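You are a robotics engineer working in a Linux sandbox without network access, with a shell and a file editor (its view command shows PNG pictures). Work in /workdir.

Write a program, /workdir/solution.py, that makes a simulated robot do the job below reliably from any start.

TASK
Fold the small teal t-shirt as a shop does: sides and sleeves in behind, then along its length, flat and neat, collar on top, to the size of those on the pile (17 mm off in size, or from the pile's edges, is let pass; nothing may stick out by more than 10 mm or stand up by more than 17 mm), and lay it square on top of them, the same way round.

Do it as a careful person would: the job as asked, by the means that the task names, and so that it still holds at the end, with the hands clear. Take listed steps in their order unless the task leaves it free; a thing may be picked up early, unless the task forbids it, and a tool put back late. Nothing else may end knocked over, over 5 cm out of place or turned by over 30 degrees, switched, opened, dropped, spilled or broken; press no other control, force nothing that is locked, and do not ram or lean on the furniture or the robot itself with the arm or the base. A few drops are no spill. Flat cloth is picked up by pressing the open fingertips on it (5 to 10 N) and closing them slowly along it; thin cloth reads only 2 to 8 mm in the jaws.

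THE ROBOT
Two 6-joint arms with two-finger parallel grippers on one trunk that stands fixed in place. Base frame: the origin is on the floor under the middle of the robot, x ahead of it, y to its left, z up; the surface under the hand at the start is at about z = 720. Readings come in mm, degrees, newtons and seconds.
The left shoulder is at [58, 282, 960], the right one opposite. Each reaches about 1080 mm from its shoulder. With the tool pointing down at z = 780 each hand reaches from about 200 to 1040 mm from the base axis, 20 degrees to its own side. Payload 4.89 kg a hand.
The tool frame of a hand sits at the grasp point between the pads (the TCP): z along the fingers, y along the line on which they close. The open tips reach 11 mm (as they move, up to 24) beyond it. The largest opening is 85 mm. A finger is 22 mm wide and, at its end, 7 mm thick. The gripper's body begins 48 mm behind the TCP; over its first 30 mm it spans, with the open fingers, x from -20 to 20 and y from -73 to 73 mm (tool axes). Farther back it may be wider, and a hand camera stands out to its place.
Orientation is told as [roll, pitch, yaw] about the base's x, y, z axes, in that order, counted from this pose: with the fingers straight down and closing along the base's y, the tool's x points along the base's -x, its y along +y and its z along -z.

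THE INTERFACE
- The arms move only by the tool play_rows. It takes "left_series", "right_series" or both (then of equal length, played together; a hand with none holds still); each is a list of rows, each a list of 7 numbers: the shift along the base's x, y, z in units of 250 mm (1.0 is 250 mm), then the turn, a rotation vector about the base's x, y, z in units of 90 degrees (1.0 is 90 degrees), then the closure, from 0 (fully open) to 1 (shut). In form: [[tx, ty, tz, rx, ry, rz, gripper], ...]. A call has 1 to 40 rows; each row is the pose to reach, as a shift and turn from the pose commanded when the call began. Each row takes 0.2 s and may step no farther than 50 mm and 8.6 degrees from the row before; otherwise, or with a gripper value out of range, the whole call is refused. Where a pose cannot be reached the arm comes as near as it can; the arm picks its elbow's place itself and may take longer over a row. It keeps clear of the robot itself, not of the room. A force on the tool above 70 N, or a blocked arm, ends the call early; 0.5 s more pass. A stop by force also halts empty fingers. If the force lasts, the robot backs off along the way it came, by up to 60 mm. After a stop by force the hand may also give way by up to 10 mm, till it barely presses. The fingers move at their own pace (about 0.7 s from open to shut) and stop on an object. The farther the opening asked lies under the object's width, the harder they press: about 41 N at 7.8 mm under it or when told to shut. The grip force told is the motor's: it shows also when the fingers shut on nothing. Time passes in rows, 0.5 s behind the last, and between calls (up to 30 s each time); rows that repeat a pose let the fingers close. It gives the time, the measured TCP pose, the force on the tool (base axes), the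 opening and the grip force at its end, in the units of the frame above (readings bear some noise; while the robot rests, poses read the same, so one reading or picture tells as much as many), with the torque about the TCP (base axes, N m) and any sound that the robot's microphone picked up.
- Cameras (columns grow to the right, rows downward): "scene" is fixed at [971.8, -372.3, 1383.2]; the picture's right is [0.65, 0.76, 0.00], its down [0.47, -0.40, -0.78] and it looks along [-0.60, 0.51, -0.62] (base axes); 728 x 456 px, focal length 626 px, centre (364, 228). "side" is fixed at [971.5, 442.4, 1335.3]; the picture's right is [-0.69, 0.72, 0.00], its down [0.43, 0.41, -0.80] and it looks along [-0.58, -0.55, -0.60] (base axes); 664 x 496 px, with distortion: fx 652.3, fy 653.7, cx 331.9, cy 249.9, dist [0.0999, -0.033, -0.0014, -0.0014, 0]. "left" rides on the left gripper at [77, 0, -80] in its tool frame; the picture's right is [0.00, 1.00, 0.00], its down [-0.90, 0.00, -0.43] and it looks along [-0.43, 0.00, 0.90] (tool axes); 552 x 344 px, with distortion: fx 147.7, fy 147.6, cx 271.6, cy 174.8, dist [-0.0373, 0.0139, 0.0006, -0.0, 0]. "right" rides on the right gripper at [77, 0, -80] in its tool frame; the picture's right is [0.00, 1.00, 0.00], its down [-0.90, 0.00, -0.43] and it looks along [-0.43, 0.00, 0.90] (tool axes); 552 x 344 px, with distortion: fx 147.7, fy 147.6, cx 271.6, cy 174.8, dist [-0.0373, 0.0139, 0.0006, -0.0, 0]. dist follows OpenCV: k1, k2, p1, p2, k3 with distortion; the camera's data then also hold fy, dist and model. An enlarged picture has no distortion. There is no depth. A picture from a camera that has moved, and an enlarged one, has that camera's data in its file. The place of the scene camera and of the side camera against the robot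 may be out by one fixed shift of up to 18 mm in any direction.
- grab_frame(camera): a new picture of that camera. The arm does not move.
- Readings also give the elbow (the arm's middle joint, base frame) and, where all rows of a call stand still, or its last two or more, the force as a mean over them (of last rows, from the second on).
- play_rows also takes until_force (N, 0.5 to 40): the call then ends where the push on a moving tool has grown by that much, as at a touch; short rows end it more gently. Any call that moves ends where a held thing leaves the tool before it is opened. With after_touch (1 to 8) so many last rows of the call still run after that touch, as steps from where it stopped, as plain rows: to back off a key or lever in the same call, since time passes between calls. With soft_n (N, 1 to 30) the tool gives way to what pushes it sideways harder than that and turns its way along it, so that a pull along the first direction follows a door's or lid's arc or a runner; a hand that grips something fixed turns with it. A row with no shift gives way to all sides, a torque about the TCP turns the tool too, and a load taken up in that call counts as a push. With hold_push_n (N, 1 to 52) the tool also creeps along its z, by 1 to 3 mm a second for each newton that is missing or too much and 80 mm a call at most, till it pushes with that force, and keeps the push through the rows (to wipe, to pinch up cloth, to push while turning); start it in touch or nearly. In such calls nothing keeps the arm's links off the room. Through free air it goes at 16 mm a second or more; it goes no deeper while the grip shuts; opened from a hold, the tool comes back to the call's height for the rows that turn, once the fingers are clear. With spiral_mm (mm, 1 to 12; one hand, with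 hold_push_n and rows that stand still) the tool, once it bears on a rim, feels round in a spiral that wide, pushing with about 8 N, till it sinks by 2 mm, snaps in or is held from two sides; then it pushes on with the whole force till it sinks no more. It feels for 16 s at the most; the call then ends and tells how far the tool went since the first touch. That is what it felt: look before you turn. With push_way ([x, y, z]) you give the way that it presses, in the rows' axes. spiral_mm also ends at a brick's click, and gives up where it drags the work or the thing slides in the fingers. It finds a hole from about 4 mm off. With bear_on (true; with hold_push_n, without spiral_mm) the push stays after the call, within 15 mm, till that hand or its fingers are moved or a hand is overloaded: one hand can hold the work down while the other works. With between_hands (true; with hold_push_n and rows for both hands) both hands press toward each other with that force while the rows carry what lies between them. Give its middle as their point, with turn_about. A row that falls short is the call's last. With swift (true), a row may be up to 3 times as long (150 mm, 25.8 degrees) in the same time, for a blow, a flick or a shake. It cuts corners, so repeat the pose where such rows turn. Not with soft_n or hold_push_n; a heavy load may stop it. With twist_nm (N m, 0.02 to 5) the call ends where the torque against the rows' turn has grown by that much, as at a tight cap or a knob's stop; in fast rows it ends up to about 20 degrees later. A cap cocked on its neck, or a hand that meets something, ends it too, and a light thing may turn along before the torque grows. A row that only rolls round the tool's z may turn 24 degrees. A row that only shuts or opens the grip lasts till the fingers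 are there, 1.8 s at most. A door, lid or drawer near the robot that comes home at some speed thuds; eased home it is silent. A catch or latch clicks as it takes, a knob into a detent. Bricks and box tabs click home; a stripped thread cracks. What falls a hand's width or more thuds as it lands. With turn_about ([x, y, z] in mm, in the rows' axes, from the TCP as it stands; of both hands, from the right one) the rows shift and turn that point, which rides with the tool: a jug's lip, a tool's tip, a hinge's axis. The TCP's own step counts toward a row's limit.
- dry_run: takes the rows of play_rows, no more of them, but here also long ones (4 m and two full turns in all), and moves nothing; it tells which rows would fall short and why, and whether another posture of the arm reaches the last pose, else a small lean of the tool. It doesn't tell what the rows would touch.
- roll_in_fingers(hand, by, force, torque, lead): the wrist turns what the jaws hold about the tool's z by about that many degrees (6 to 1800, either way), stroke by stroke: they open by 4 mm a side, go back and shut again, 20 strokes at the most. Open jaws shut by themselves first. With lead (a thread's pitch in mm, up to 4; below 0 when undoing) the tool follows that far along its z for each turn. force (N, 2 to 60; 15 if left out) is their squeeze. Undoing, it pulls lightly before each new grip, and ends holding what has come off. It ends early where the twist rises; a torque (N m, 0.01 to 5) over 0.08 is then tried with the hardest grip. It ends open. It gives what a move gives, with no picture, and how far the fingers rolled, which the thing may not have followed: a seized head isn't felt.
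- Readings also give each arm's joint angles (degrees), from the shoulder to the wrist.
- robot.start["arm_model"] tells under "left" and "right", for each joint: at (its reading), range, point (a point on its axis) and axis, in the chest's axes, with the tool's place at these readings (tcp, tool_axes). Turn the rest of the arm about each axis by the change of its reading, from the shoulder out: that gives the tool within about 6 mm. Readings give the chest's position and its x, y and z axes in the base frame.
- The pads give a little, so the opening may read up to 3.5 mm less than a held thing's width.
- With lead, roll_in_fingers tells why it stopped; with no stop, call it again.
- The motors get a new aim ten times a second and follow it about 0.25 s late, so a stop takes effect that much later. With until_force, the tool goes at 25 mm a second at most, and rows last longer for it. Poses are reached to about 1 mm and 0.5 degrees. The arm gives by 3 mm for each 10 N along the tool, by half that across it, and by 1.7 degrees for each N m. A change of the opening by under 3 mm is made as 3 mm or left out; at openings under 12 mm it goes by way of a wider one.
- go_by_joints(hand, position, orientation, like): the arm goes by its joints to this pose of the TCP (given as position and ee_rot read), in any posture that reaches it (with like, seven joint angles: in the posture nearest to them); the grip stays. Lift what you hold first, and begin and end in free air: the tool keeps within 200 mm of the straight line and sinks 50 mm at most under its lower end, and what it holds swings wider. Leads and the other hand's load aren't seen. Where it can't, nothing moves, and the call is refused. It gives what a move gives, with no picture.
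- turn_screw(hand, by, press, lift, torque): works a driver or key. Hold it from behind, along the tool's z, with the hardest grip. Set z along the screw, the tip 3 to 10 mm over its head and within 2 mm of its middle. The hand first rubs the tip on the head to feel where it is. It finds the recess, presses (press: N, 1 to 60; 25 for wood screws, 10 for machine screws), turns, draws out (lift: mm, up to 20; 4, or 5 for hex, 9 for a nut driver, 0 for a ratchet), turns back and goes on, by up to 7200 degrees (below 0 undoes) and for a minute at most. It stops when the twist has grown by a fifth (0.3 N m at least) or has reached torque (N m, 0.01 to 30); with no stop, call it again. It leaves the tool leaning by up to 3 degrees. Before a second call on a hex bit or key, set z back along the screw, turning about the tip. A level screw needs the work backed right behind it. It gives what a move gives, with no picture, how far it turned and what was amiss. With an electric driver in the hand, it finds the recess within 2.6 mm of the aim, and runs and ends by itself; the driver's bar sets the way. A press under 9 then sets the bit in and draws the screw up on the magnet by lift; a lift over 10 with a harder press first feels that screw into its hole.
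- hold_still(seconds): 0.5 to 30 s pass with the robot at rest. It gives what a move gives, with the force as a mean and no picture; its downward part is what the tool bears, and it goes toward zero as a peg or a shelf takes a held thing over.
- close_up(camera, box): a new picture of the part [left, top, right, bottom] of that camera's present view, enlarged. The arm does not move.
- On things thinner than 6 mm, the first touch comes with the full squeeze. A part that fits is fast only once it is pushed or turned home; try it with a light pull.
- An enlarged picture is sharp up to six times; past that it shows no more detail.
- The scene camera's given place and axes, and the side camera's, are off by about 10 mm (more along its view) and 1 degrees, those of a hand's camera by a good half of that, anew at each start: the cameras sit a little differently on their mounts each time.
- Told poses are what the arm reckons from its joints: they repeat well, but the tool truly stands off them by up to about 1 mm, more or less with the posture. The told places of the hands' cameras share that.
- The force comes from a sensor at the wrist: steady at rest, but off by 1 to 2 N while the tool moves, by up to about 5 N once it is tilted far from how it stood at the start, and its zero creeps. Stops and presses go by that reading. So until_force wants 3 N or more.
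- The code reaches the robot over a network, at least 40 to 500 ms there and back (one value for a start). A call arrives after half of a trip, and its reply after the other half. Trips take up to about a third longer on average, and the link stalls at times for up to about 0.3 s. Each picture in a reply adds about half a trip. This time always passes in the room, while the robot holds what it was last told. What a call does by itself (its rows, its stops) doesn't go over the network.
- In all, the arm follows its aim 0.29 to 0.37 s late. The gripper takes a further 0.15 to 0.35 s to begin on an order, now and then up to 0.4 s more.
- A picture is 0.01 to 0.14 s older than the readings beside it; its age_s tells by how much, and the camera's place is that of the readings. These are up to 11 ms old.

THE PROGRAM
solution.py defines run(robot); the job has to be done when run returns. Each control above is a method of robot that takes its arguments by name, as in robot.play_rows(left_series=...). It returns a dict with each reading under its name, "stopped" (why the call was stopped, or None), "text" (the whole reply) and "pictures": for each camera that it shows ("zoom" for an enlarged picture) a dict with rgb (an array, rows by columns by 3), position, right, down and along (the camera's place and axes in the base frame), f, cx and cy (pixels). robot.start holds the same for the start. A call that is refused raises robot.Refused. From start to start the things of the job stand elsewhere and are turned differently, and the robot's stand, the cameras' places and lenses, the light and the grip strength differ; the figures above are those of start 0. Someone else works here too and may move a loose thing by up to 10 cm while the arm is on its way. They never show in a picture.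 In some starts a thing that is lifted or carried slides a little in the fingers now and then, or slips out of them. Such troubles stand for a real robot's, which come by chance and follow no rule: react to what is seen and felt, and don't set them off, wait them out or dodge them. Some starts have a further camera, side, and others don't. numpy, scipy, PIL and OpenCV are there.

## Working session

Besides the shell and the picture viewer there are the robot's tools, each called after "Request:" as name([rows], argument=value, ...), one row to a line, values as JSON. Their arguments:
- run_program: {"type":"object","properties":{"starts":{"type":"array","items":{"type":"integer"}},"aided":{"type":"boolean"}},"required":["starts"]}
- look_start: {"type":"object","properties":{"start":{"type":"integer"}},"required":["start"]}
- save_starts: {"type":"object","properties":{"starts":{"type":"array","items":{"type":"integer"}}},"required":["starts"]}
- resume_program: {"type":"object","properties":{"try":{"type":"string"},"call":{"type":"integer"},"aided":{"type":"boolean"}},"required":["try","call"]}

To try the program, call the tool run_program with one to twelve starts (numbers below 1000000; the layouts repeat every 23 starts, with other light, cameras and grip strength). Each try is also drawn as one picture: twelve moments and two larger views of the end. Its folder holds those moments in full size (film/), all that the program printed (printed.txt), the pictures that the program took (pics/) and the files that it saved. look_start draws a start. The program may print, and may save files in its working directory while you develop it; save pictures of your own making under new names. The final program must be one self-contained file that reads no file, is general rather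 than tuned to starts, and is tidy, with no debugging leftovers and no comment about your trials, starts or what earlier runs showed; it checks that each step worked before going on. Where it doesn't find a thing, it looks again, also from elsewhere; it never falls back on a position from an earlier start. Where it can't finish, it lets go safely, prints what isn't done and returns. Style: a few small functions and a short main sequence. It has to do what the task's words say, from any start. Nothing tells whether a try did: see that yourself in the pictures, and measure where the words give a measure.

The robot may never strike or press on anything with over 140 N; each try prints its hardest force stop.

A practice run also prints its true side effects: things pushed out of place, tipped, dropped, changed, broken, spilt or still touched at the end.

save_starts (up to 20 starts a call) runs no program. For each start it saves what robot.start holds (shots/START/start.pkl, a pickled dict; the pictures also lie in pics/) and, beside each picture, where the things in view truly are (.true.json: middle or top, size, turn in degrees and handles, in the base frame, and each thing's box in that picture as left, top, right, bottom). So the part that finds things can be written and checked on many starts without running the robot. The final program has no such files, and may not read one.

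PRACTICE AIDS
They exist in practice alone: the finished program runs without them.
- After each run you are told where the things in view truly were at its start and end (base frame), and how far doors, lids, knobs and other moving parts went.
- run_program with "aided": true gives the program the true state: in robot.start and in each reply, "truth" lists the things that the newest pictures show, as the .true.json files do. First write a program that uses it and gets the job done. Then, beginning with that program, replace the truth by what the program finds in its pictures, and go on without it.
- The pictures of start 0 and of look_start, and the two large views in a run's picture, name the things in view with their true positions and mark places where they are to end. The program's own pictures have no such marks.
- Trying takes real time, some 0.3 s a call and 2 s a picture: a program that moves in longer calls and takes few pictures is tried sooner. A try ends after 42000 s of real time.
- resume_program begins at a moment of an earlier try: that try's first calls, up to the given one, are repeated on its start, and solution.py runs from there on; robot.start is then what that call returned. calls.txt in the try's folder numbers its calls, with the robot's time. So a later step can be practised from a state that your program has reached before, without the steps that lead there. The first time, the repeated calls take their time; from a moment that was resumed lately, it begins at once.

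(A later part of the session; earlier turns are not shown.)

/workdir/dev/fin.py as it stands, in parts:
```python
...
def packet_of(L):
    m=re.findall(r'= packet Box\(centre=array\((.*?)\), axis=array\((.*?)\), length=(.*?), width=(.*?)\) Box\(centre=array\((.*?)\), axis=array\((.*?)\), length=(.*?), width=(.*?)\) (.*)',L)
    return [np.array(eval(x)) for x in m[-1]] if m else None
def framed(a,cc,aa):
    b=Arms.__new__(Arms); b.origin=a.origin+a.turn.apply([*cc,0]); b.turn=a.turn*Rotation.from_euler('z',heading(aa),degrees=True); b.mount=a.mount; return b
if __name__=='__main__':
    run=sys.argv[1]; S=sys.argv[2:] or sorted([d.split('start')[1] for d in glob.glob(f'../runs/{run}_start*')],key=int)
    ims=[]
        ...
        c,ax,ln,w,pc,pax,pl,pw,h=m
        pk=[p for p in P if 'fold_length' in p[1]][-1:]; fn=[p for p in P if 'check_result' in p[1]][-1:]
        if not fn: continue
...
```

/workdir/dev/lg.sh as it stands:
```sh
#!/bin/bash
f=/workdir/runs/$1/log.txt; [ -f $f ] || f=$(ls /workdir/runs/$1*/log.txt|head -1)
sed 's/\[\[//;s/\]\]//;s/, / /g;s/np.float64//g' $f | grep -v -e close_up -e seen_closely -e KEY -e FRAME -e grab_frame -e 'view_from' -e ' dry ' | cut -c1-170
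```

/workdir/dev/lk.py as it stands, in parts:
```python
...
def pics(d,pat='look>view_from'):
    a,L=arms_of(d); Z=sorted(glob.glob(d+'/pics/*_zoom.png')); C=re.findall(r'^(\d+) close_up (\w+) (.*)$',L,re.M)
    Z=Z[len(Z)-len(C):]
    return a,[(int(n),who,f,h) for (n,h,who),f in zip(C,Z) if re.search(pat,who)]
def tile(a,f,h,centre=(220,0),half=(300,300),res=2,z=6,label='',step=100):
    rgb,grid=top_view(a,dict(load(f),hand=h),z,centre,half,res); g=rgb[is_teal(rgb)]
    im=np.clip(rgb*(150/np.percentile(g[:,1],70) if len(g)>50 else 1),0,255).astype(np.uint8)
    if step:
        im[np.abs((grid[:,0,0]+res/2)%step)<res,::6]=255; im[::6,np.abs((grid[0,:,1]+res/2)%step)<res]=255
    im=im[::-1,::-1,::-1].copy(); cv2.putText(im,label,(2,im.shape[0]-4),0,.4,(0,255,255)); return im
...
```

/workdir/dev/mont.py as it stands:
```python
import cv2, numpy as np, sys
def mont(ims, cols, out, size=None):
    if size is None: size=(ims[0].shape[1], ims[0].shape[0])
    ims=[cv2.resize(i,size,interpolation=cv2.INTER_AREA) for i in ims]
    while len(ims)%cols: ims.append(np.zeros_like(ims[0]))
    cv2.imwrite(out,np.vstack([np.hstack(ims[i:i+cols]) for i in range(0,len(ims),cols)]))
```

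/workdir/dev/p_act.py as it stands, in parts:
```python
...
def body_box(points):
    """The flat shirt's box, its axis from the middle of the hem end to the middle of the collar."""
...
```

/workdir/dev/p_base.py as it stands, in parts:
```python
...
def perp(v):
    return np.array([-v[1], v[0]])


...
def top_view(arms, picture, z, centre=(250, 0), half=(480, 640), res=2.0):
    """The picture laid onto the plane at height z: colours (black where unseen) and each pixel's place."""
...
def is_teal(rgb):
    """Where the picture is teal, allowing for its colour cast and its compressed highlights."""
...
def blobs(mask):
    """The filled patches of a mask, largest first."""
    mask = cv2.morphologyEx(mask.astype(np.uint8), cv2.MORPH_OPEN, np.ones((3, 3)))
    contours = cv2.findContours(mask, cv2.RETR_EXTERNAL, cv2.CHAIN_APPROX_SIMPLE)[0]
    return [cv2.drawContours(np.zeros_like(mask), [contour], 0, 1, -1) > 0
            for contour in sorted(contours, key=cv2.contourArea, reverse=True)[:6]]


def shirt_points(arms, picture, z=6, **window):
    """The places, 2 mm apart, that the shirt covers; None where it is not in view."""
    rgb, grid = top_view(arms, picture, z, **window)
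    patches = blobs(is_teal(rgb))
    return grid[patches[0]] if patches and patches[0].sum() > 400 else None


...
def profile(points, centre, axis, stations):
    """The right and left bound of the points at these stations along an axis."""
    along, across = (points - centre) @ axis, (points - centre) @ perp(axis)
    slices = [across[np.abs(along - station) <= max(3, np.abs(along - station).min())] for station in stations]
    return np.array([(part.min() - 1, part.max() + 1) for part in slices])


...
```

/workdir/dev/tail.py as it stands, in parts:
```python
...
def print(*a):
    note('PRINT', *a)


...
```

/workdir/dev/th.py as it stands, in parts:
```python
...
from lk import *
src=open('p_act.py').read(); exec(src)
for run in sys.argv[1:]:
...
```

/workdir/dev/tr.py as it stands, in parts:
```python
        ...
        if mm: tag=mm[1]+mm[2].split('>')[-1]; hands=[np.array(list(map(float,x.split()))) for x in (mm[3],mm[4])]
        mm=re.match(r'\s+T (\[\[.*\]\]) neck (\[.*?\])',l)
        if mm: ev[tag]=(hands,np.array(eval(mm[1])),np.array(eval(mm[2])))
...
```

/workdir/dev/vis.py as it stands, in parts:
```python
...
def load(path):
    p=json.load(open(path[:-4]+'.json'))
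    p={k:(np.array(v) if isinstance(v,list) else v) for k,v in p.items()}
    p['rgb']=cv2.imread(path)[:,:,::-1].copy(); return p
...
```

```bash
cd /workdir/dev; grep -h KEY ../runs/016_start*/log.txt | cut -c1-150; grep -n "^TUNE" -A2 ../runs/016_start12/solution.py; python3 lk.py 016 4,6,7 2.4 6 2 7 12 13 14 16 17 19 20 22
```

```text
KEY (531, 178, 1077, 704, -372, 1050) {'hem': {}, 'edge': {}, 'sleeve': {}, 'corner': {}, 'crease': {'depth': 22, 'gap': 34}, 'lay_gap': 32, 'station'
KEY (695, 357, 991, 543, -138, 1069) {'hem': {}, 'edge': {}, 'sleeve': {}, 'corner': {}, 'crease': {}, 'lay_gap': 32, 'station': 80, 'edge_slack': 8, 
KEY (520, 321, 1038, 532, -177, 1078) {'hem': {}, 'edge': {}, 'sleeve': {}, 'corner': {}, 'crease': {}, 'lay_gap': 32, 'station': 80, 'edge_slack': 8,
KEY (632, 406, 1006, 533, -173, 1078) {'hem': {}, 'edge': {}, 'sleeve': {}, 'corner': {}, 'crease': {}, 'lay_gap': 32, 'station': 115, 'edge_slack': 8
KEY (553, 91, 1034, 573, -330, 1035) {'hem': {}, 'edge': {}, 'sleeve': {}, 'corner': {}, 'crease': {}, 'lay_gap': 32, 'station': 80, 'edge_slack': 8, 
KEY (683, 258, 982, 677, -358, 977) {'hem': {}, 'edge': {}, 'sleeve': {}, 'corner': {}, 'crease': {}, 'lay_gap': 32, 'station': 80, 'edge_slack': 8, '
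KEY (675, 405, 1039, 629, -182, 1072) {'hem': {}, 'edge': {}, 'sleeve': {}, 'corner': {}, 'crease': {}, 'lay_gap': 32, 'station': 80, 'edge_slack': 8,
KEY (511, 230, 1061, 673, -190, 1009) {'hem': {}, 'edge': {}, 'sleeve': {}, 'corner': {}, 'crease': {}, 'lay_gap': 32, 'station': 50, 'edge_slack': 8,
KEY (529, 183, 1030, 594, -245, 1028) {'hem': {}, 'edge': {}, 'sleeve': {}, 'corner': {}, 'crease': {'depth': 36, 'gap': 48}, 'lay_gap': 32, 'station'
KEY (580, 212, 1037, 511, -232, 1016) {'hem': {}, 'edge': {}, 'sleeve': {}, 'corner': {}, 'crease': {'force': 5}, 'lay_gap': 32, 'station': 80, 'edge_
KEY (664, 356, 1075, 612, -272, 1004) {'hem': {}, 'edge': {}, 'sleeve': {}, 'corner': {}, 'crease': {}, 'lay_gap': 32, 'station': 80, 'edge_slack': 8,
KEY (536, 326, 985, 555, -80, 1052) {'hem': {}, 'edge': {}, 'sleeve': {}, 'corner': {}, 'crease': {'depth': 36, 'gap': 48}, 'lay_gap': 32, 'station': 
800:TUNE = dict(hem={}, edge={}, sleeve={}, corner={}, crease={}, lay_gap=32, station=80, edge_slack=8, edge_roll=-6, edge_lean=25, edge_arc=50,
801-            sleeve_station=322, arc=100, flatten=1, sleeve_lean=45, narrower=(11, 7), slack=11, short=18, length_z=26, length_lean=35, length_arc=140,
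802-            hold=66, one_hand=0, fin=15, comb=185, drag=20)
```

View /workdir/dev/v.png

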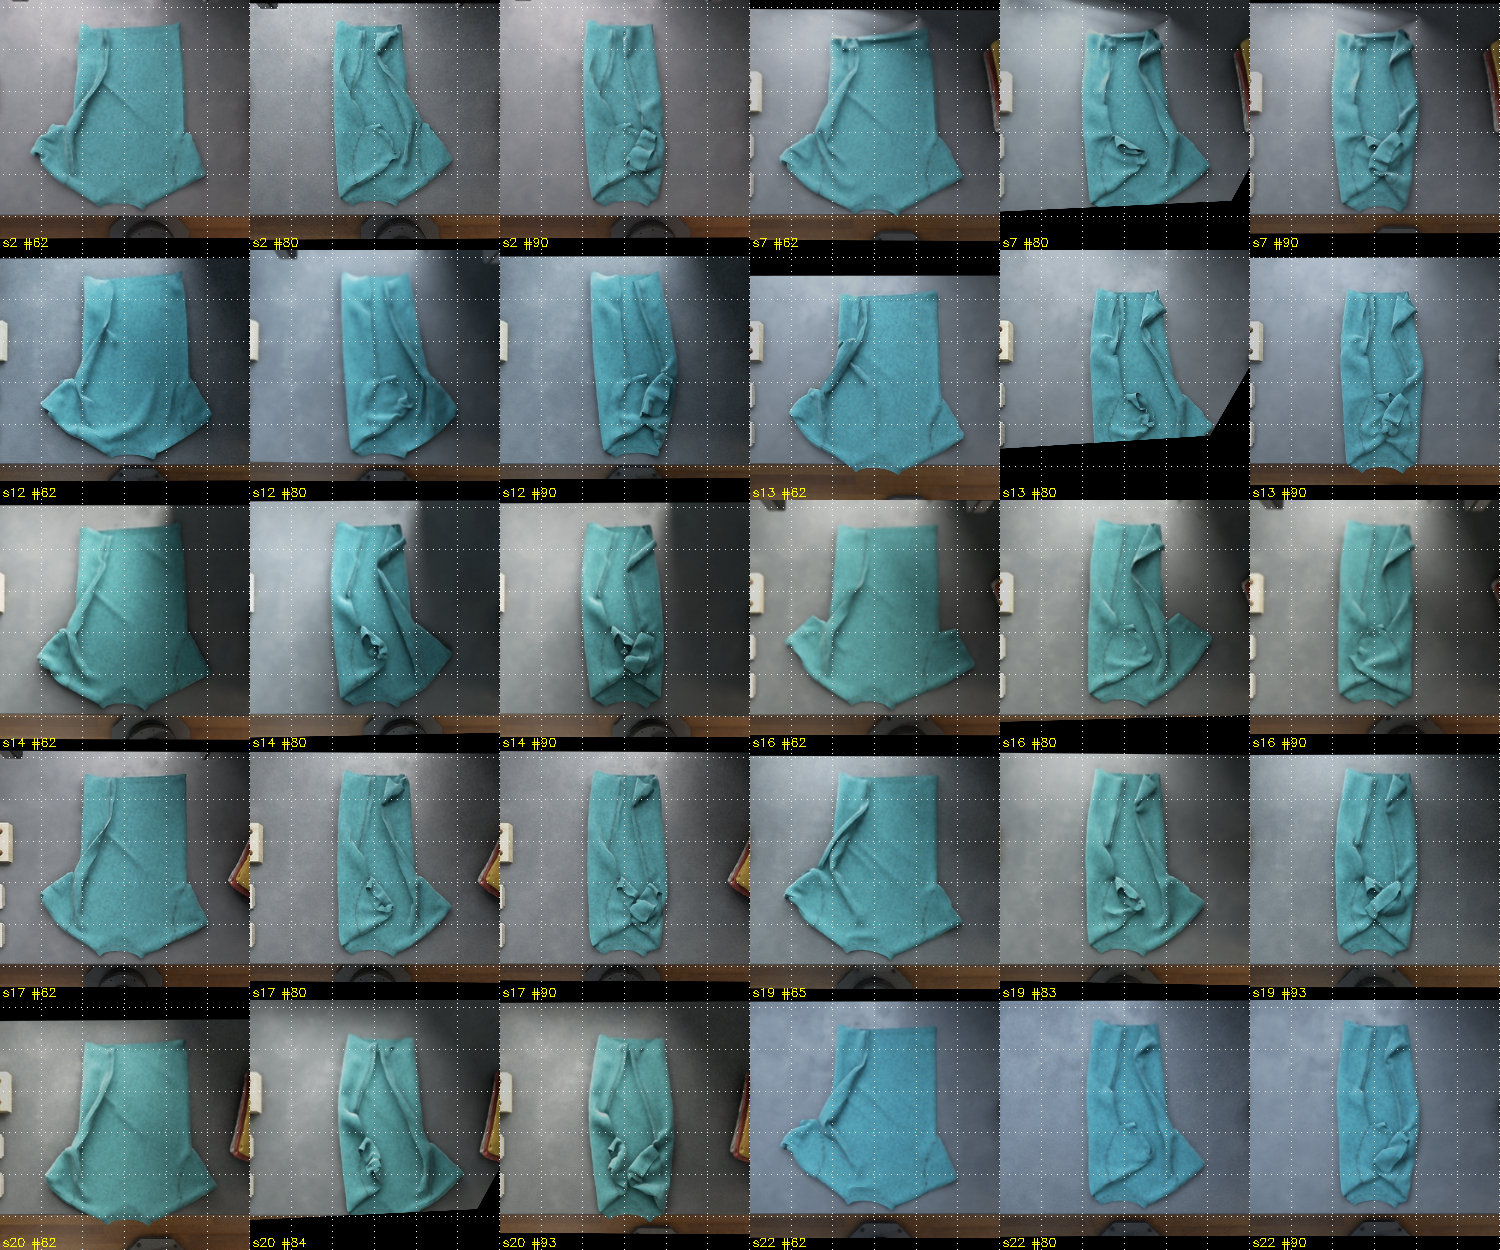

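```bash
cd /workdir/dev; cat > hm.py <<'E'
import sys
from fin import *
def heightmap(b,ps,h,half=(140,125),res=1.0):
    zs=np.arange(-30,52,1.5); C=[]
    for z in zs:
        V=[]
        for p in ps:
            rgb,_=top_view(b,p,h+z,(0,0),half,res); g=np.log(rgb.sum(2)+20); g=cv2.GaussianBlur(g,(0,0),.9)-cv2.GaussianBlur(g,(0,0),5); V.append(g/np.sqrt(cv2.GaussianBlur(g*g,(0,0),5)+1e-5))
        C.append(cv2.GaussianBlur(sum(V[i]*V[j] for i,j in combinations(range(len(V)),2)),(0,0),5))
    C=np.array(C); H=zs[C.argmax(0)].astype(np.float32); return cv2.medianBlur(H,5),C.max(0)/3
if __name__=='__main__':
    run=sys.argv[1]; ims=[]
    for s in sys.argv[2:]:
        d=f'../runs/{run}_start{s}'; a,P=pics(d,'_stereo'); L=open(d+'/log.txt').read(); c,ax,ln,w,pc,pax,pl,pw,h=packet_of(L); b=framed(a,pc,pax)
        for k in range(0,len(P),3):
            ps=[dict(load(p[2]),hand=p[3]) for p in P[k:k+3]]; H,Q=heightmap(b,ps,h)
            rgb,_=top_view(b,ps[1],h+20,(0,0),(140,125),1.0); m=blobs(is_teal(rgb)|((rgb[...,0]>1.4*rgb[...,2])&(cv2.erode(cv2.morphologyEx(is_teal(rgb).astype(np.uint8),cv2.MORPH_CLOSE,np.ones((81,81))),np.ones((9,9)))>0)))[0]
            im=cv2.applyColorMap(np.clip(H*255/42,0,255).astype(np.uint8),cv2.COLORMAP_TURBO); im[~m]=0; im[Q<.15]//=3
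            v=H[(cv2.erode(m.astype(np.uint8),np.ones((13,13)))>0)&(Q>.15)]; print(s,k,'pct 10 50 90 99',np.percentile(v,(10,50,90,99)).round(),'q',np.median(Q[m]).round(2))
            ims.append(im[::-1,::-1].copy())
        im=tile(b,P[-2][2],P[-2][3],(0,0),(140,125),1.0,h+20,f's{s}',0); cv2.rectangle(im,(125-94,140-114),(125+94,140+114),(255,255,255),1); ims.append(im)
    mont(ims,6,'v.png',(250,280))
E
python3 hm.py 017 0 1 2 4 5 6 13 19
```

```text
0 0 pct 10 50 90 99 [21. 26. 32. 51.] q 0.72
0 3 pct 10 50 90 99 [21. 26. 32. 51.] q 0.71
1 0 pct 10 50 90 99 [14. 22. 28. 51.] q 0.72
1 3 pct 10 50 90 99 [12. 21. 27. 51.] q 0.72
2 0 pct 10 50 90 99 [18. 24. 28. 39.] q 0.65
2 3 pct 10 50 90 99 [16. 22. 27. 33.] q 0.65
4 0 pct 10 50 90 99 [15. 22. 27. 32.] q 0.74
4 3 pct 10 50 90 99 [14. 21. 26. 30.] q 0.73
5 0 pct 10 50 90 99 [15. 22. 30. 44.] q 0.7
5 3 pct 10 50 90 99 [15. 22. 28. 40.] q 0.71
6 0 pct 10 50 90 99 [12. 20. 27. 32.] q 0.69
6 3 pct 10 50 90 99 [12. 18. 26. 30.] q 0.69
13 0 pct 10 50 90 99 [20. 27. 33. 45.] q 0.73
13 3 pct 10 50 90 99 [18. 26. 32. 40.] q 0.74
19 0 pct 10 50 90 99 [22. 28. 34. 40.] q 0.63
19 3 pct 10 50 90 99 [21. 28. 34. 42.] q 0.64
```

View /workdir/dev/v.png

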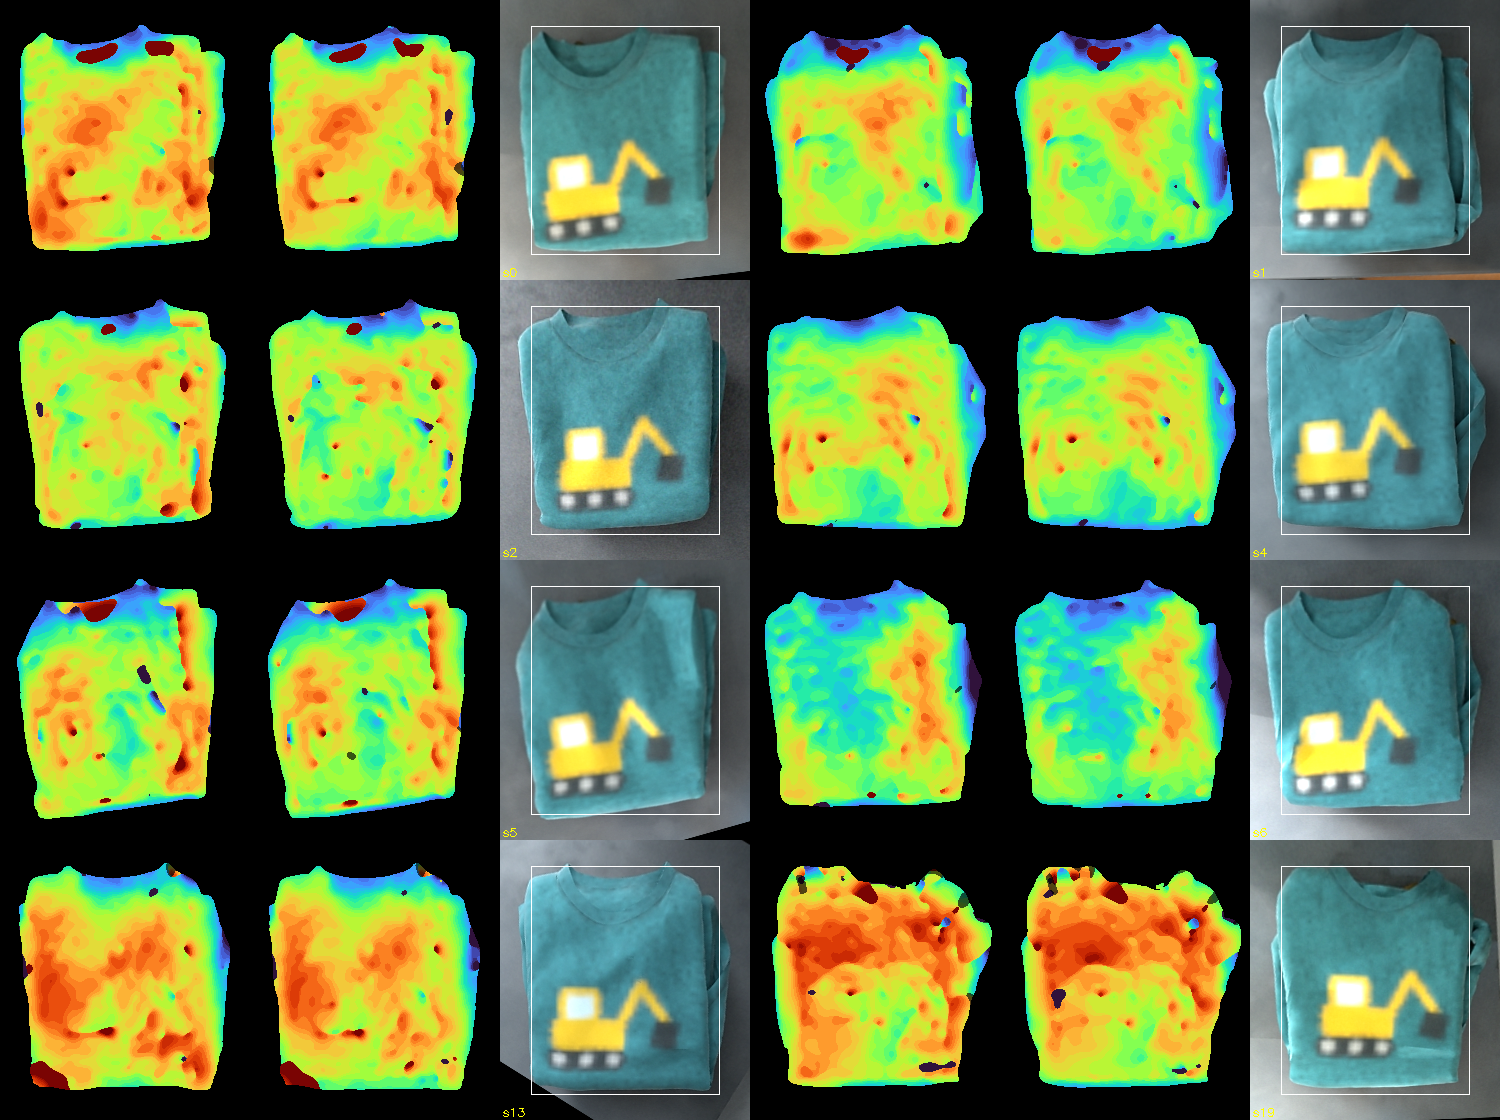

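```bash
cd /workdir/dev; python3 - <<'P'
import re,glob
for d in sorted(glob.glob('../runs/01[67]_start*')):
    L=[l for l in open(d+'/log.txt') if re.match(r'\d+ \[',l)]
    out=[]
    for i,l in enumerate(L):
        if 'hang_and_lay' in l and ('stopped in row' in l):
            g=lambda l:re.findall(r'\[(-?\d+) (-?\d+) .*?\] F\[.*?\] w([\d.]+)',l)
            a,b,c=g(L[i-1]),g(l),g(L[i+1])
            out.append(f"{int(a[0][1])-int(a[1][1])}>{int(b[0][1])-int(b[1][1])} w{a[0][2]}/{a[1][2]}>{b[0][2]}/{b[1][2]}>{c[0][2]}/{c[1][2]}")
    print(d[8:],' | '.join(out))
P
grep -h "pat>pat\|stack>stack " ../runs/017_start{5,0,9,19}/log.txt | sed 's/\[[0-9]*s t=[0-9.]*\]//' | cut -c1-170; ./lg.sh 017_start5 | awk '/^[0-9]+ \[/{print $1,$2,$4}' | sed 's/.*>\(.*>.*\)/&/' | awk '{gsub(/[\[s]/,"",$2); printf "%s:%d ", $1, $2-p; p=$2}'
```

```text
016_start12 222>294 w5.2/5.2>5.2/5.2>4.8/5.2 | 331>450 w3.2/5.2>3.2/5.2>3.2/5.2 | 241>299 w2.0/2.0>2.0/2.0>2.0/2.0
016_start13 219>285 w3.8/4.9>3.8/4.9>3.5/4.5 | 332>439 w3.1/4.5>3.1/4.5>3.1/4.5 | 241>299 w2.1/2.4>2.1/2.4>2.1/2.4
016_start14 220>277 w3.5/4.9>3.5/4.9>3.5/4.9 | 331>417 w3.5/4.9>3.5/4.9>3.5/4.9 | 242>304 w2.1/2.1>2.1/2.1>2.1/2.1
016_start16 215>290 w4.1/6.1>4.1/6.1>4.1/4.9 | 331>421 w4.1/4.9>4.1/4.9>4.1/4.9 | 241>295 w2.0/2.0>2.0/2.0>2.0/2.0
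016_start17 216>284 w4.1/4.8>4.1/4.8>4.1/4.4 | 332>418 w3.3/4.4>3.3/4.8>3.3/4.4 | 241>294 w2.2/1.9>2.2/1.9>2.2/1.5
016_start19 219>283 w4.1/4.8>4.1/4.8>4.1/4.8 | 331>416 w3.6/4.8>3.6/4.8>3.6/4.8 | 240>299 w1.9/1.7>1.9/1.7>1.9/1.7
016_start2 216>286 w5.1/4.8>5.1/4.8>5.1/4.8 | 331>424 w2.5/4.8>2.5/4.8>2.5/4.8 | 241>297 w2.1/1.5>2.1/1.5>2.1/1.5
016_start20 220>286 w4.1/5.1>4.1/5.1>4.1/5.1 | 330>420 w4.4/5.1>4.4/5.1>4.1/5.1 | 240>298 w2.4/2.4>2.4/2.4>2.4/2.4
016_start21 221>284 w5.2/7.2>5.2/7.2>5.2/6.8 | 331>424 w3.6/6.8>3.6/6.8>3.6/6.8 | 240>315 w2.4/1.6>2.0/1.6>2.0/1.6
016_start22 224>297 w4.9/4.9>4.9/4.9>4.9/4.9 | 332>452 w3.2/4.9>3.2/4.9>3.2/4.9 | 239>299 w2.3/1.7>2.3/1.7>2.3/1.7
016_start7 219>285 w3.8/5.1>3.8/5.1>3.5/4.8 | 330>418 w3.5/4.8>3.5/4.8>3.5/4.8 | 241>302 w1.9/1.6>1.9/1.6>1.9/1.6
016_start8 220>284 w4.8/4.8>4.8/4.8>4.8/4.8 | 330>424 w3.2/4.8>3.2/4.8>3.2/4.8 | 240>295 w2.0/2.0>2.0/2.4>2.0/2.0
017_start0 219>288 w4.0/6.0>4.0/6.0>4.0/6.0 | 330>421 w3.6/6.0>3.6/6.0>3.6/6.0 | 242>295 w1.9/1.6>1.9/1.6>1.9/1.6
017_start1 222>290 w4.8/4.8>4.8/4.8>4.8/4.8 | 330>440 w2.3/4.8>2.3/4.8>2.3/4.8 | 240>292 w2.0/2.0>2.0/2.0>2.3/2.0
017_start11 219>294 w5.5/6.1>2.9/6.1>0.0/6.1
017_start13 219>286 w4.9/4.9>4.9/4.9>4.9/4.5 | 331>429 w3.5/4.5>3.5/4.5>3.1/4.5 | 240>303 w1.8/2.4>1.8/2.4>1.8/2.4
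017_start18 214>286 w5.6/5.3>5.3/5.3>5.3/4.8 | 331>411 w4.1/4.8>4.1/4.8>4.1/5.3 | 241>290 w2.4/2.4>2.4/2.4>2.4/2.4
017_start19 219>281 w4.1/4.8>4.1/4.8>4.1/4.8 | 331>419 w3.6/4.8>3.6/4.8>3.6/4.8 | 240>305 w1.9/2.9>1.9/2.9>1.9/2.9
017_start2 219>290 w4.0/5.5>4.0/5.5>4.0/5.5 | 330>430 w3.6/5.5>3.6/5.5>3.6/5.5 | 240>297 w2.9/1.5>2.9/1.5>2.9/1.5
017_start3 221>288 w4.1/4.4>4.1/4.4>4.1/4.1 | 332>442 w3.1/4.1>3.1/4.1>3.1/4.1 | 241>296 w2.0/2.4>2.0/2.4>2.0/2.4
017_start4 218>286 w5.1/5.1>5.1/5.1>5.1/4.8 | 330>439 w2.7/4.8>2.7/4.8>2.7/4.8 | 242>303 w2.0/1.7>2.0/1.7>2.0/1.7
017_start5 223>292 w4.4/4.0>4.4/4.0>4.4/4.0 | 331>445 w4.0/4.0>4.0/4.0>4.0/4.0 | 240>300 w2.0/1.6>2.0/1.6>1.6/1.6
017_start6 219>284 w5.2/4.8>5.2/4.8>5.2/4.8 | 330>426 w3.1/4.8>3.6/4.8>3.1/4.8 | 242>312 w1.9/1.6>1.9/1.6>1.9/1.6
017_start9 211>282 w4.1/4.1>4.1/4.1>4.1/4.1 | 331>442 w3.5/4.1>3.5/4.1>3.5/4.1 | 241>315 w1.9/1.6>1.9/1.6>1.9/1.6
118  stack>stack l[148 19 323 -94 0 -5] F[0.0 -0.4 -0.8] w6.8 r[153 -112 323 86 0 5] F[-0.2 -0.2 -0.8] w6.0  
119  stack>stack l[265 -295 83 -105 42 -17] F[0.4 0.6 0.1] w6.8 r[244 -425 82 74 45 -7] F[-1.2 1.4 -1.1] w5.6  
129  pat>pat l[268 -286 73 -105 10 -11] F[-0.5 0.8 2.4] w12.4 r[228 -430 72 75 14 5] F[-1.8 0.8 0.9] w12.0  
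130  pat>pat l[268 -286 143 -105 10 -11] F[0.1 0.9 -0.2] w12.4 r[228 -430 142 75 14 5] F[-1.6 1.4 -0.4] w12.0  
114  stack>stack l[175 -12 323 -86 0 -5] F[-0.7 -0.5 0.0] w6.0 r[187 -143 321 94 -1 5] F[0.5 0.0 -0.7] w6.0  
115  stack>stack l[242 -322 83 -96 44 -10] F[1.7 1.0 0.4] w6.0 r[229 -455 82 83 45 0] F[2.2 1.0 -0.1] w5.5  
124  pat>pat l[233 -313 72 -96 11 -18] F[0.0 1.0 1.4] w12.0 r[214 -462 71 83 13 -2] F[0.2 -0.3 1.7] w12.0  
125  pat>pat l[233 -313 143 -96 11 -18] F[0.0 0.7 -0.2] w12.0 r[215 -462 141 83 13 -2] F[0.1 -0.4 -0.3] w12.0  
114  stack>stack l[99 -36 325 -85 1 -5] F[-0.4 -0.2 -0.5] w6.5 r[117 -167 325 96 -1 5] F[-0.1 0.7 -1.0] w5.9  
115  stack>stack l[192 -358 84 -78 33 -31] F[0.8 -3.3 0.3] w6.5 r[221 -485 86 102 31 -22] F[1.3 0.0 0.4] w5.9  
125  pat>pat l[183 -351 74 -78 10 -44] F[-1.0 -0.8 0.8] w11.9 r[214 -494 75 102 7 -29] F[1.1 -1.7 1.5] w11.6  
126  pat>pat l[182 -351 144 -78 10 -41] F[-0.9 -1.1 0.3] w11.9 r[214 -494 146 102 7 -26] F[0.8 -1.8 -0.2] w11.6  
117  stack>stack l[197 62 320 -90 0 -5] F[-0.3 0.6 0.3] w5.5 r[198 -84 320 90 0 5] F[0.2 0.3 -1.2] w6.5  
118  stack>stack l[369 -339 210 -93 37 -24] F[-3.5 -2.0 1.6] w5.5 r[362 -484 211 87 27 -4] F[-0.1 0.2 0.1] w6.0  
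119  stack>stack l[242 -332 80 -93 44 -11] F[-3.8 -2.7 3.2] w5.3 r[235 -477 81 87 45 0] F[-0.1 0.2 -0.8] w6.0  
129  pat>pat l[232 -336 71 -93 11 -18] F[-2.1 0.7 1.9] w11.5 r[225 -484 70 87 13 -2] F[-0.8 -0.3 2.7] w11.5  
130  pat>pat l[233 -336 140 -93 11 -18] F[-2.0 -0.2 1.3] w11.5 r[226 -485 141 87 12 -2] F[0.2 0.1 -0.3] w11.5  
1:6 4:12 7:13 10:14 15:36 16:13 17:8 22:36 23:39 24:353 25:157 26:104 28:239 29:88 32:248 34:100 35:90 36:154 37:141 39:233 40:83 43:38 45:30 46:81 47:150 50:221 52:89 53:81 54:356 55:129 56:105 58:283 59:71 62:35 64:25 65:65 66:57 67:56 70:21 72:26 73:68 74:90 76:90 77:68 80:28 82:52 83:67 84:7 86:23 87:67 88:79 89:47 92:21 94:31 95:92 96:135 98:279 99:73 102:23 105:31 106:78 107:139 108:66 113:53 116:43 117:84 118:98 119:259 122:98 129:61 130:33 137:31 141:13 
```

```bash
cd /workdir/dev; cat > pr.py <<'E'
import sys
from fin import *
exec(open('p_act.py').read())
run=sys.argv[1]; S=sys.argv[2:] or sorted([d.split('start')[1] for d in glob.glob(f'../runs/{run}_start*')],key=int)
ST=np.array([50,80,120,160,200,240,280,330,380,420]); print('st  ',ST)
for s in S:
    d=f'../runs/{run}_start{s}'; a,P=pics(d); L=open(d+'/log.txt').read()
    fs=[p for p in P if p[1].startswith('fold_sides>look')]
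    if len(fs)<2: continue
    sp=[p for p in P if p[1].startswith('spread>look')][-1]
    pts=lambda p,z:shirt_points(a,dict(load(p[2]),hand=p[3]),z)
    body=body_box(pts(sp,6)); f=lambda v:' '.join('%4d'%x for x in v)
    B=profile(pts(fs[-1],10),body.centre,body.axis,body.length/2-ST); B0=profile(pts(fs[0],10),body.centre,body.axis,body.length/2-ST)
    nk=[np.array(eval(x)) for x in re.findall(r'neck (\[.*?\])',L[:L.index('fold_length')])][-1]
    key=re.findall(r'KEY \(.*?\) (.*)',L)[0]
    print(f's{s} {key} neck {-(nk[:2]-body.centre)@perp(body.axis):.0f}  excess',[round(float(x)) for x in re.findall(r'side_bound (.*)',L)])
    print('  L1',f(-B0[:,0])); print('  L ',f(-B[:,0])); print('  R ',f(B[:,1]),'  W',f(B[:,1]-B[:,0]))
    pk=[p for p in P if 'fold_length' in p[1]]
    if pk:
        K=profile(pts(pk[-1],14),body.centre,body.axis,body.length/2-ST[:5]); print('  pk',f(-K[:,0]),'|',f(K[:,1]),'  W',f(K[:,1]-K[:,0]))
E
python3 pr.py 017
```

```text
st   [ 50  80 120 160 200 240 280 330 380 420]
s0 {} neck 8  excess [155, 85, 85, 88, 90, 153, 90]
  L1   82   83   84   86   89   90   87   88   89   98
  L    82   85   86   86   89   90   89   88   89   98
  R    87   86   89   94   94   95   94   95  114  103   W  170  172  176  180  184  186  184  184  204  202
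  pk   92   85   88   88   89 |  129  114  113  107  102   W  222  200  202  196  192
s1 {'station': 100} neck 1  excess [155, 102, 86, 81, 79, 152, 92]
  L1   91   89   83   80   79   79   78   77   74   70
  L    87   85   83   80   79   79   78   77   74   68
  R    89   91   91   92   92   93  101  116  128  100   W  176  176  174  172  172  172  180  194  202  168
  pk  107  101   95   92   87 |  111  111  113  114  108   W  218  212  208  206  196
s2 {'station': 130} neck -2  excess [161, 96, 94, 88, 84, 159, 102]
  L1   91   94   91   87   84   83   80   73   70   65
  L    91   92   91   87   86   83   80   75   72   65
  R    94   93   93   90   87   88   87   90   95   90   W  186  186  184  178  174  172  168  166  168  156
  pk   89   92   91   89   90 |   98   91   93   94   93   W  188  184  184  184  184
s3 {'station': 160} neck 11  excess [164, 127, 90, 78, 79, 146, 97]
  L1   96   92   83   78   78   79   77   85   90   22
  L    96   90   83   78   78   79   77   83   88    2
  R    96   97   94   96   93   93   96  100  106  103   W  192  188  178  174  172  172  174  184  194  106
  pk   94   90   87   88   80 |  106  109  108  106  103   W  200  200  196  194  184
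s4 {'sleeve_station': 338} neck 4  excess [160, 103, 87, 83, 84, 157, 95]
  L1   92   90   83   80   85   84   83   83   82   81
  L    90   88   83   80   85   84   83   83   82   81
  R    88   94   97  100  103  103  101  102  122   93   W  178  182  180  180  188  188  184  186  204  174
  pk   90   86   81   79   81 |  150  136  123  124  121   W  240  222  204  204  202
s5 {'sleeve_station': 362} neck 1  excess [164, 96, 90, 80, 74, 160, 102]
  L1   96   95   88   82   77   74   73   65   56   51
  L    96   95   88   82   77   74   73   67   58   51
  R    98   96   96   97   96   97   96   98   93   88   W  194  192  184  180  174  172  170  166  152  140
  pk   96   93   88   84   79 |   98   94   98  103  104   W  194  188  186  188  184
s6 {'edge_arc': 62} neck 1  excess [161, 101, 87, 85, 82, 159, 96]
  L1   89   87   85   82   82   82   81   81   78   78
  L    87   87   85   82   82   82   81   81   78   78
  R    94   96   98   97   99   99   96   92  107   93   W  182  184  184  180  182  182  178  174  186  172
  pk   87   89   87   82   80 |  126  114  116  115  111   W  214  204  204  198  192
s9 {} neck -5  excess [161, 102, 85, 83, 82, 159, 97]
  L1   87   86   83   81   84   83   81   77   75   73
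  L    87   84   81   81   84   83   81   77   75   73
  R    85   92   97   97   98   97   98   95  113   94   W  172  176  179  179  182  180  180  172  188  168
  pk   85   84   89   85   84 |  107  118  107  109  108   W  193  203  196  195  192
s13 {'narrower': 12} neck -8  excess [158, 108, 79, 78, 80, 159, 99]
  L1   80   80   78   77   79   78   78   79   80   78
  L    80   78   78   77   79   78   80   79   80   78
  R    94   97   96  100  103  101  102   99  118   96   W  174  176  174  178  182  180  182  178  198  174
  pk   82   86   84   77   77 |  143  129  124  122  115   W  226  216  208  200  192
s18 {} neck 0  excess [161, 100, 87, 84, 84, 158, 105]
  L1   90   87   86   84   85   84   85   86   87   84
  L    88   87   86   84   85   84   85   88   87   84
  R    99   94   89   82   86   95   96   99  116  101   W  188  182  176  166  172  180  182  188  204  186
  pk  122  115  110  104   95 |  113  108   93   88   88   W  236  224  204  192  184
s19 {'station': 130, 'sleeve_station': 362, 'narrower': 12} neck -9  excess [160, 97, 84, 77, 76, 160, 108]
  L1   82   84   79   77   74   76   75   77   74   74
  L    86   86   83   79   78   78   77   77   74   72
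  R    91   91   90   88   89   93   92   90  107   91   W  178  178  174  168  168  172  170  168  182  164
  pk   88   88   89   87   86 |  109   93   94   94   95   W  198  182  184  182  182
```

```bash
cd /workdir/dev; ./lg.sh 017_start5 | grep -v "^  *T" | grep -e look_at_pile -e survey -e hang_and_lay -e "fold_length>pinch " -e "let_go" | cut -c1-175 | head -40; grep -c . ../runs/017_start5/calls.txt; ./lg.sh 017_start18 | grep -e stopped -e short | cut -c1-250; grep "^115 " ../runs/017_start18/log.txt; grep -i -e force ../runs/017_start18/calls.txt | head
```

```text
1 [6s t=2.1] survey l[141 215 385 0 0 0] F[0.3 0.1 -0.5] w85.2 r[141 -215 385 0 0 0] F[0.2 -0.3 0.5] w85.2  
4 [18s t=6.5] survey l[202 190 330 -75 0 0] F[0.1 -0.2 0.1] w85.2 r[201 -190 330 75 0 0] F[-0.2 0.0 0.9] w85.2  
7 [31s t=11.1] survey l[201 230 260 0 14 0] F[-0.5 -0.2 0.4] w85.2 r[202 -230 260 0 14 0] F[0.0 0.8 0.3] w85.2  
10 [45s t=15.1] survey l[201 250 340 65 0 0] F[-0.2 -0.3 -0.2] w85.2 r[201 -250 340 -65 0 0] F[-0.2 0.6 -0.5] w85.2  
   = look_at_pile Box(centre=([ 334.15 -230.3 ]) axis=([ 0.96 -0.29]) length=(229.89456639128014) width=(189.6867414620001))
15 [81s t=27.9] survey>feel_height r[335 -230 115 0 0 0] F[0.3 0.2 0.0] w3.6  
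16 [94s t=31.5] survey>feel_height r[335 -230 62 0 0 0] F[-0.3 0.2 -0.1] w3.6 stopped in row 13 (right hand): the force on the tool change 
17 [102s t=32.9] survey>feel_height r[334 -230 115 0 0 0] F[-0.2 0.1 0.0] w3.6  
   = look_at_pile Box(centre=([ 333.64 -230.19]) axis=([ 0.96 -0.29]) length=(228.1083034481308) width=(188.34726061042733))
   = survey (([ 201. -144.]) Box(centre=([ 333.64 -374.19]) axis=([ 0.96 -0.29]) length=(228.1083034481308) width=(188.34726061042733)) (62.58436515281345))
25 [687s t=58.3] open_up>hang_and_lay l[0 111 450 -90 0 0] F[0.3 -0.2 -1.0] w4.4 r[0 -112 450 90 0 0] F[0.8 0.2 0.2] w4.0  
26 [791s t=61.0] spread>open_up>hang_and_lay l[0 146 450 -90 0 0] F[0.3 -1.9 -0.7] w4.4 r[1 -146 449 90 0 0] F[0.1 1.4 -0.4] w4.0 stopped in row 9 (right hand): the force
28 [1030s t=67.1] open_up>hang_and_lay l[400 141 8 -90 -15 0] F[0.1 -1.3 -0.6] w4.4 r[399 -142 8 90 -7 4] F[0.0 0.7 0.7] w4.0  
   = hang_and_lay 0
29 [1118s t=69.5] spread>open_up>let_go l[433 143 78 -90 -15 0] F[0.1 -0.4 -1.1] w44.4  
36 [1710s t=86.2] lay_out>hang_and_lay l[0 166 450 -90 0 0] F[0.2 0.1 -0.8] w4.0 r[0 -165 450 90 0 0] F[0.3 -0.2 0.4] w4.0  
37 [1851s t=89.8] spread>open_up>lay_out>hang_and_lay l[0 223 450 -90 0 0] F[0.5 -2.5 -0.5] w4.0 r[-1 -222 451 90 0 0] F[-0.2 2.6 -0.3] w4.0 stopped in row 14 (right hand
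39 [2084s t=95.5] lay_out>hang_and_lay l[399 218 8 -90 -15 0] F[-0.5 -1.4 -0.6] w4.0 r[401 -218 7 90 -12 1] F[-0.2 0.7 0.1] w4.0  
   = hang_and_lay 0
40 [2167s t=98.6] spread>open_up>lay_out>let_go l[434 219 158 -90 -15 0] F[0.1 0.2 -1.1] w32.0 r[435 -219 157 90 -3 5] F[-0.4 -0.6 0.2] w32.0  
55 [3342s t=140.2] lay_out>hang_and_lay l[0 90 449 -90 0 0] F[0.4 -0.5 -0.5] w2.0 r[0 -150 449 -90 0 0] F[1.0 -0.7 -0.5] w1.6  
56 [3447s t=142.7] spread>turn_by_hem>lay_out>hang_and_lay l[-1 120 450 -90 0 0] F[0.1 -2.2 -0.4] w2.0 r[0 -180 449 -90 0 0] F[0.7 1.8 -0.5] w1.6 stopped in row 8 (right 
58 [3730s t=148.6] lay_out>hang_and_lay l[430 116 8 -90 -15 0] F[0.1 -1.8 -0.3] w1.6 r[430 -176 9 -90 -5 5] F[-0.1 0.5 0.2] w1.6  
   = hang_and_lay 0
59 [3801s t=151.8] spread>turn_by_hem>lay_out>let_go l[464 116 158 -90 -10 -1] F[0.1 0.1 -1.3] w31.6 r[464 -176 158 -90 4 10] F[-0.9 0.0 -0.7] w31.6  
67 [4039s t=171.3] fold_sides>fold_side>fold_side>let_go l[326 -37 86 2 -1 25] F[-0.7 -1.8 0.1] w28.4  
77 [4402s t=191.2] fold_sides>fold_side>fold_side>let_go l[85 -97 94 2 -1 45] F[-0.7 -2.2 0.3] w28.4  
89 [4772s t=219.2] fold_sides>fold_side>fold_side>let_go r[326 -49 86 1 10 -18] F[0.9 0.2 -0.6] w28.0  
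99 [5403s t=239.1] fold_sides>fold_side>fold_side>let_go r[83 -16 94 1 1 -45] F[2.7 -0.7 -0.1] w28.4  
105 [5457s t=251.7] fold_length>pinch l[439 10 4 -46 -5 -5] F[-0.4 0.6 8.3] w38.4 r[438 -111 1 44 2 11] F[-1.6 0.1 4.7] w38.4  
106 [5535s t=254.1] fold_length>pinch l[427 -1 16 -46 -5 -5] F[0.2 0.4 -0.2] w2.8 r[427 -99 16 44 2 11] F[-0.2 -0.3 -1.0] w2.0  
108 [5740s t=261.1] fold_length>let_go l[15 32 96 -116 24 -26] F[0.0 2.1 -0.6] w28.0 r[11 -114 96 114 25 24] F[-3.4 0.9 -1.0] w28.0  
   = look_at_pile Box(centre=([ 338.2  -382.81]) axis=([ 0.96 -0.27]) length=(227.28283812333285) width=(189.10220737839745))
122 [6375s t=300.1] stack>stack>let_go l[231 -286 152 -105 42 -17] F[-0.5 1.3 0.1] w26.0 r[210 -417 153 74 45 -7] F[-2.1 1.5 -1.3] w25.6  
141
16 [95s t=30.2] survey>feel_height r[283 -248 57 0 0 0] F[0.7 1.3 5.0] w2.0 stopped in row 15 (right hand): the force on the tool passed 
26 [788s t=58.2] spread>open_up>hang_and_lay l[0 143 449 -90 -6 -9] F[-1.1 -1.0 0.9] w5.3 r[0 -143 450 90 -6 -9] F[1.9 1.4 -0.6] w5.3 stopped in row 10 (right hand): the 
37 [1752s t=84.9] spread>open_up>lay_out>hang_and_lay l[0 205 451 -90 -14 -12] F[-1.8 -1.4 1.9] w4.1 r[0 -206 450 90 -14 -12] F[1.6 2.0 -1.0] w4.8 stopped in row 11 (left
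56 [3196s t=133.1] spread>turn_by_hem>lay_out>hang_and_lay l[1 144 449 -90 -10 -6] F[-2.5 -1.8 1.3] w2.4 r[-1 -146 450 -90 -9 -5] F[1.2 1.9 -0.8] w2.4 stopped in row 8 (r
PRINT Not done: an arm was stopped while carrying the shirt
115 [5770s t=266.1] stack>stack l[223 -136 319 -88 14 -6] F[1.3 0.3 -0.8] w5.3 r[228 -278 318 92 12 6] F[0.1 0.2 -1.4] w6.8  ['left hand out of reach, approached as far as the arm can: row 8 (row 8: the arm would meet the other arm; short by 18.0 mm and 3.0 degrees)', 'right hand out of reach, approached as far as the arm can: row 8 (row 8: the arm would meet the other arm; short by 24.0 mm and 1.0 degrees)']
```

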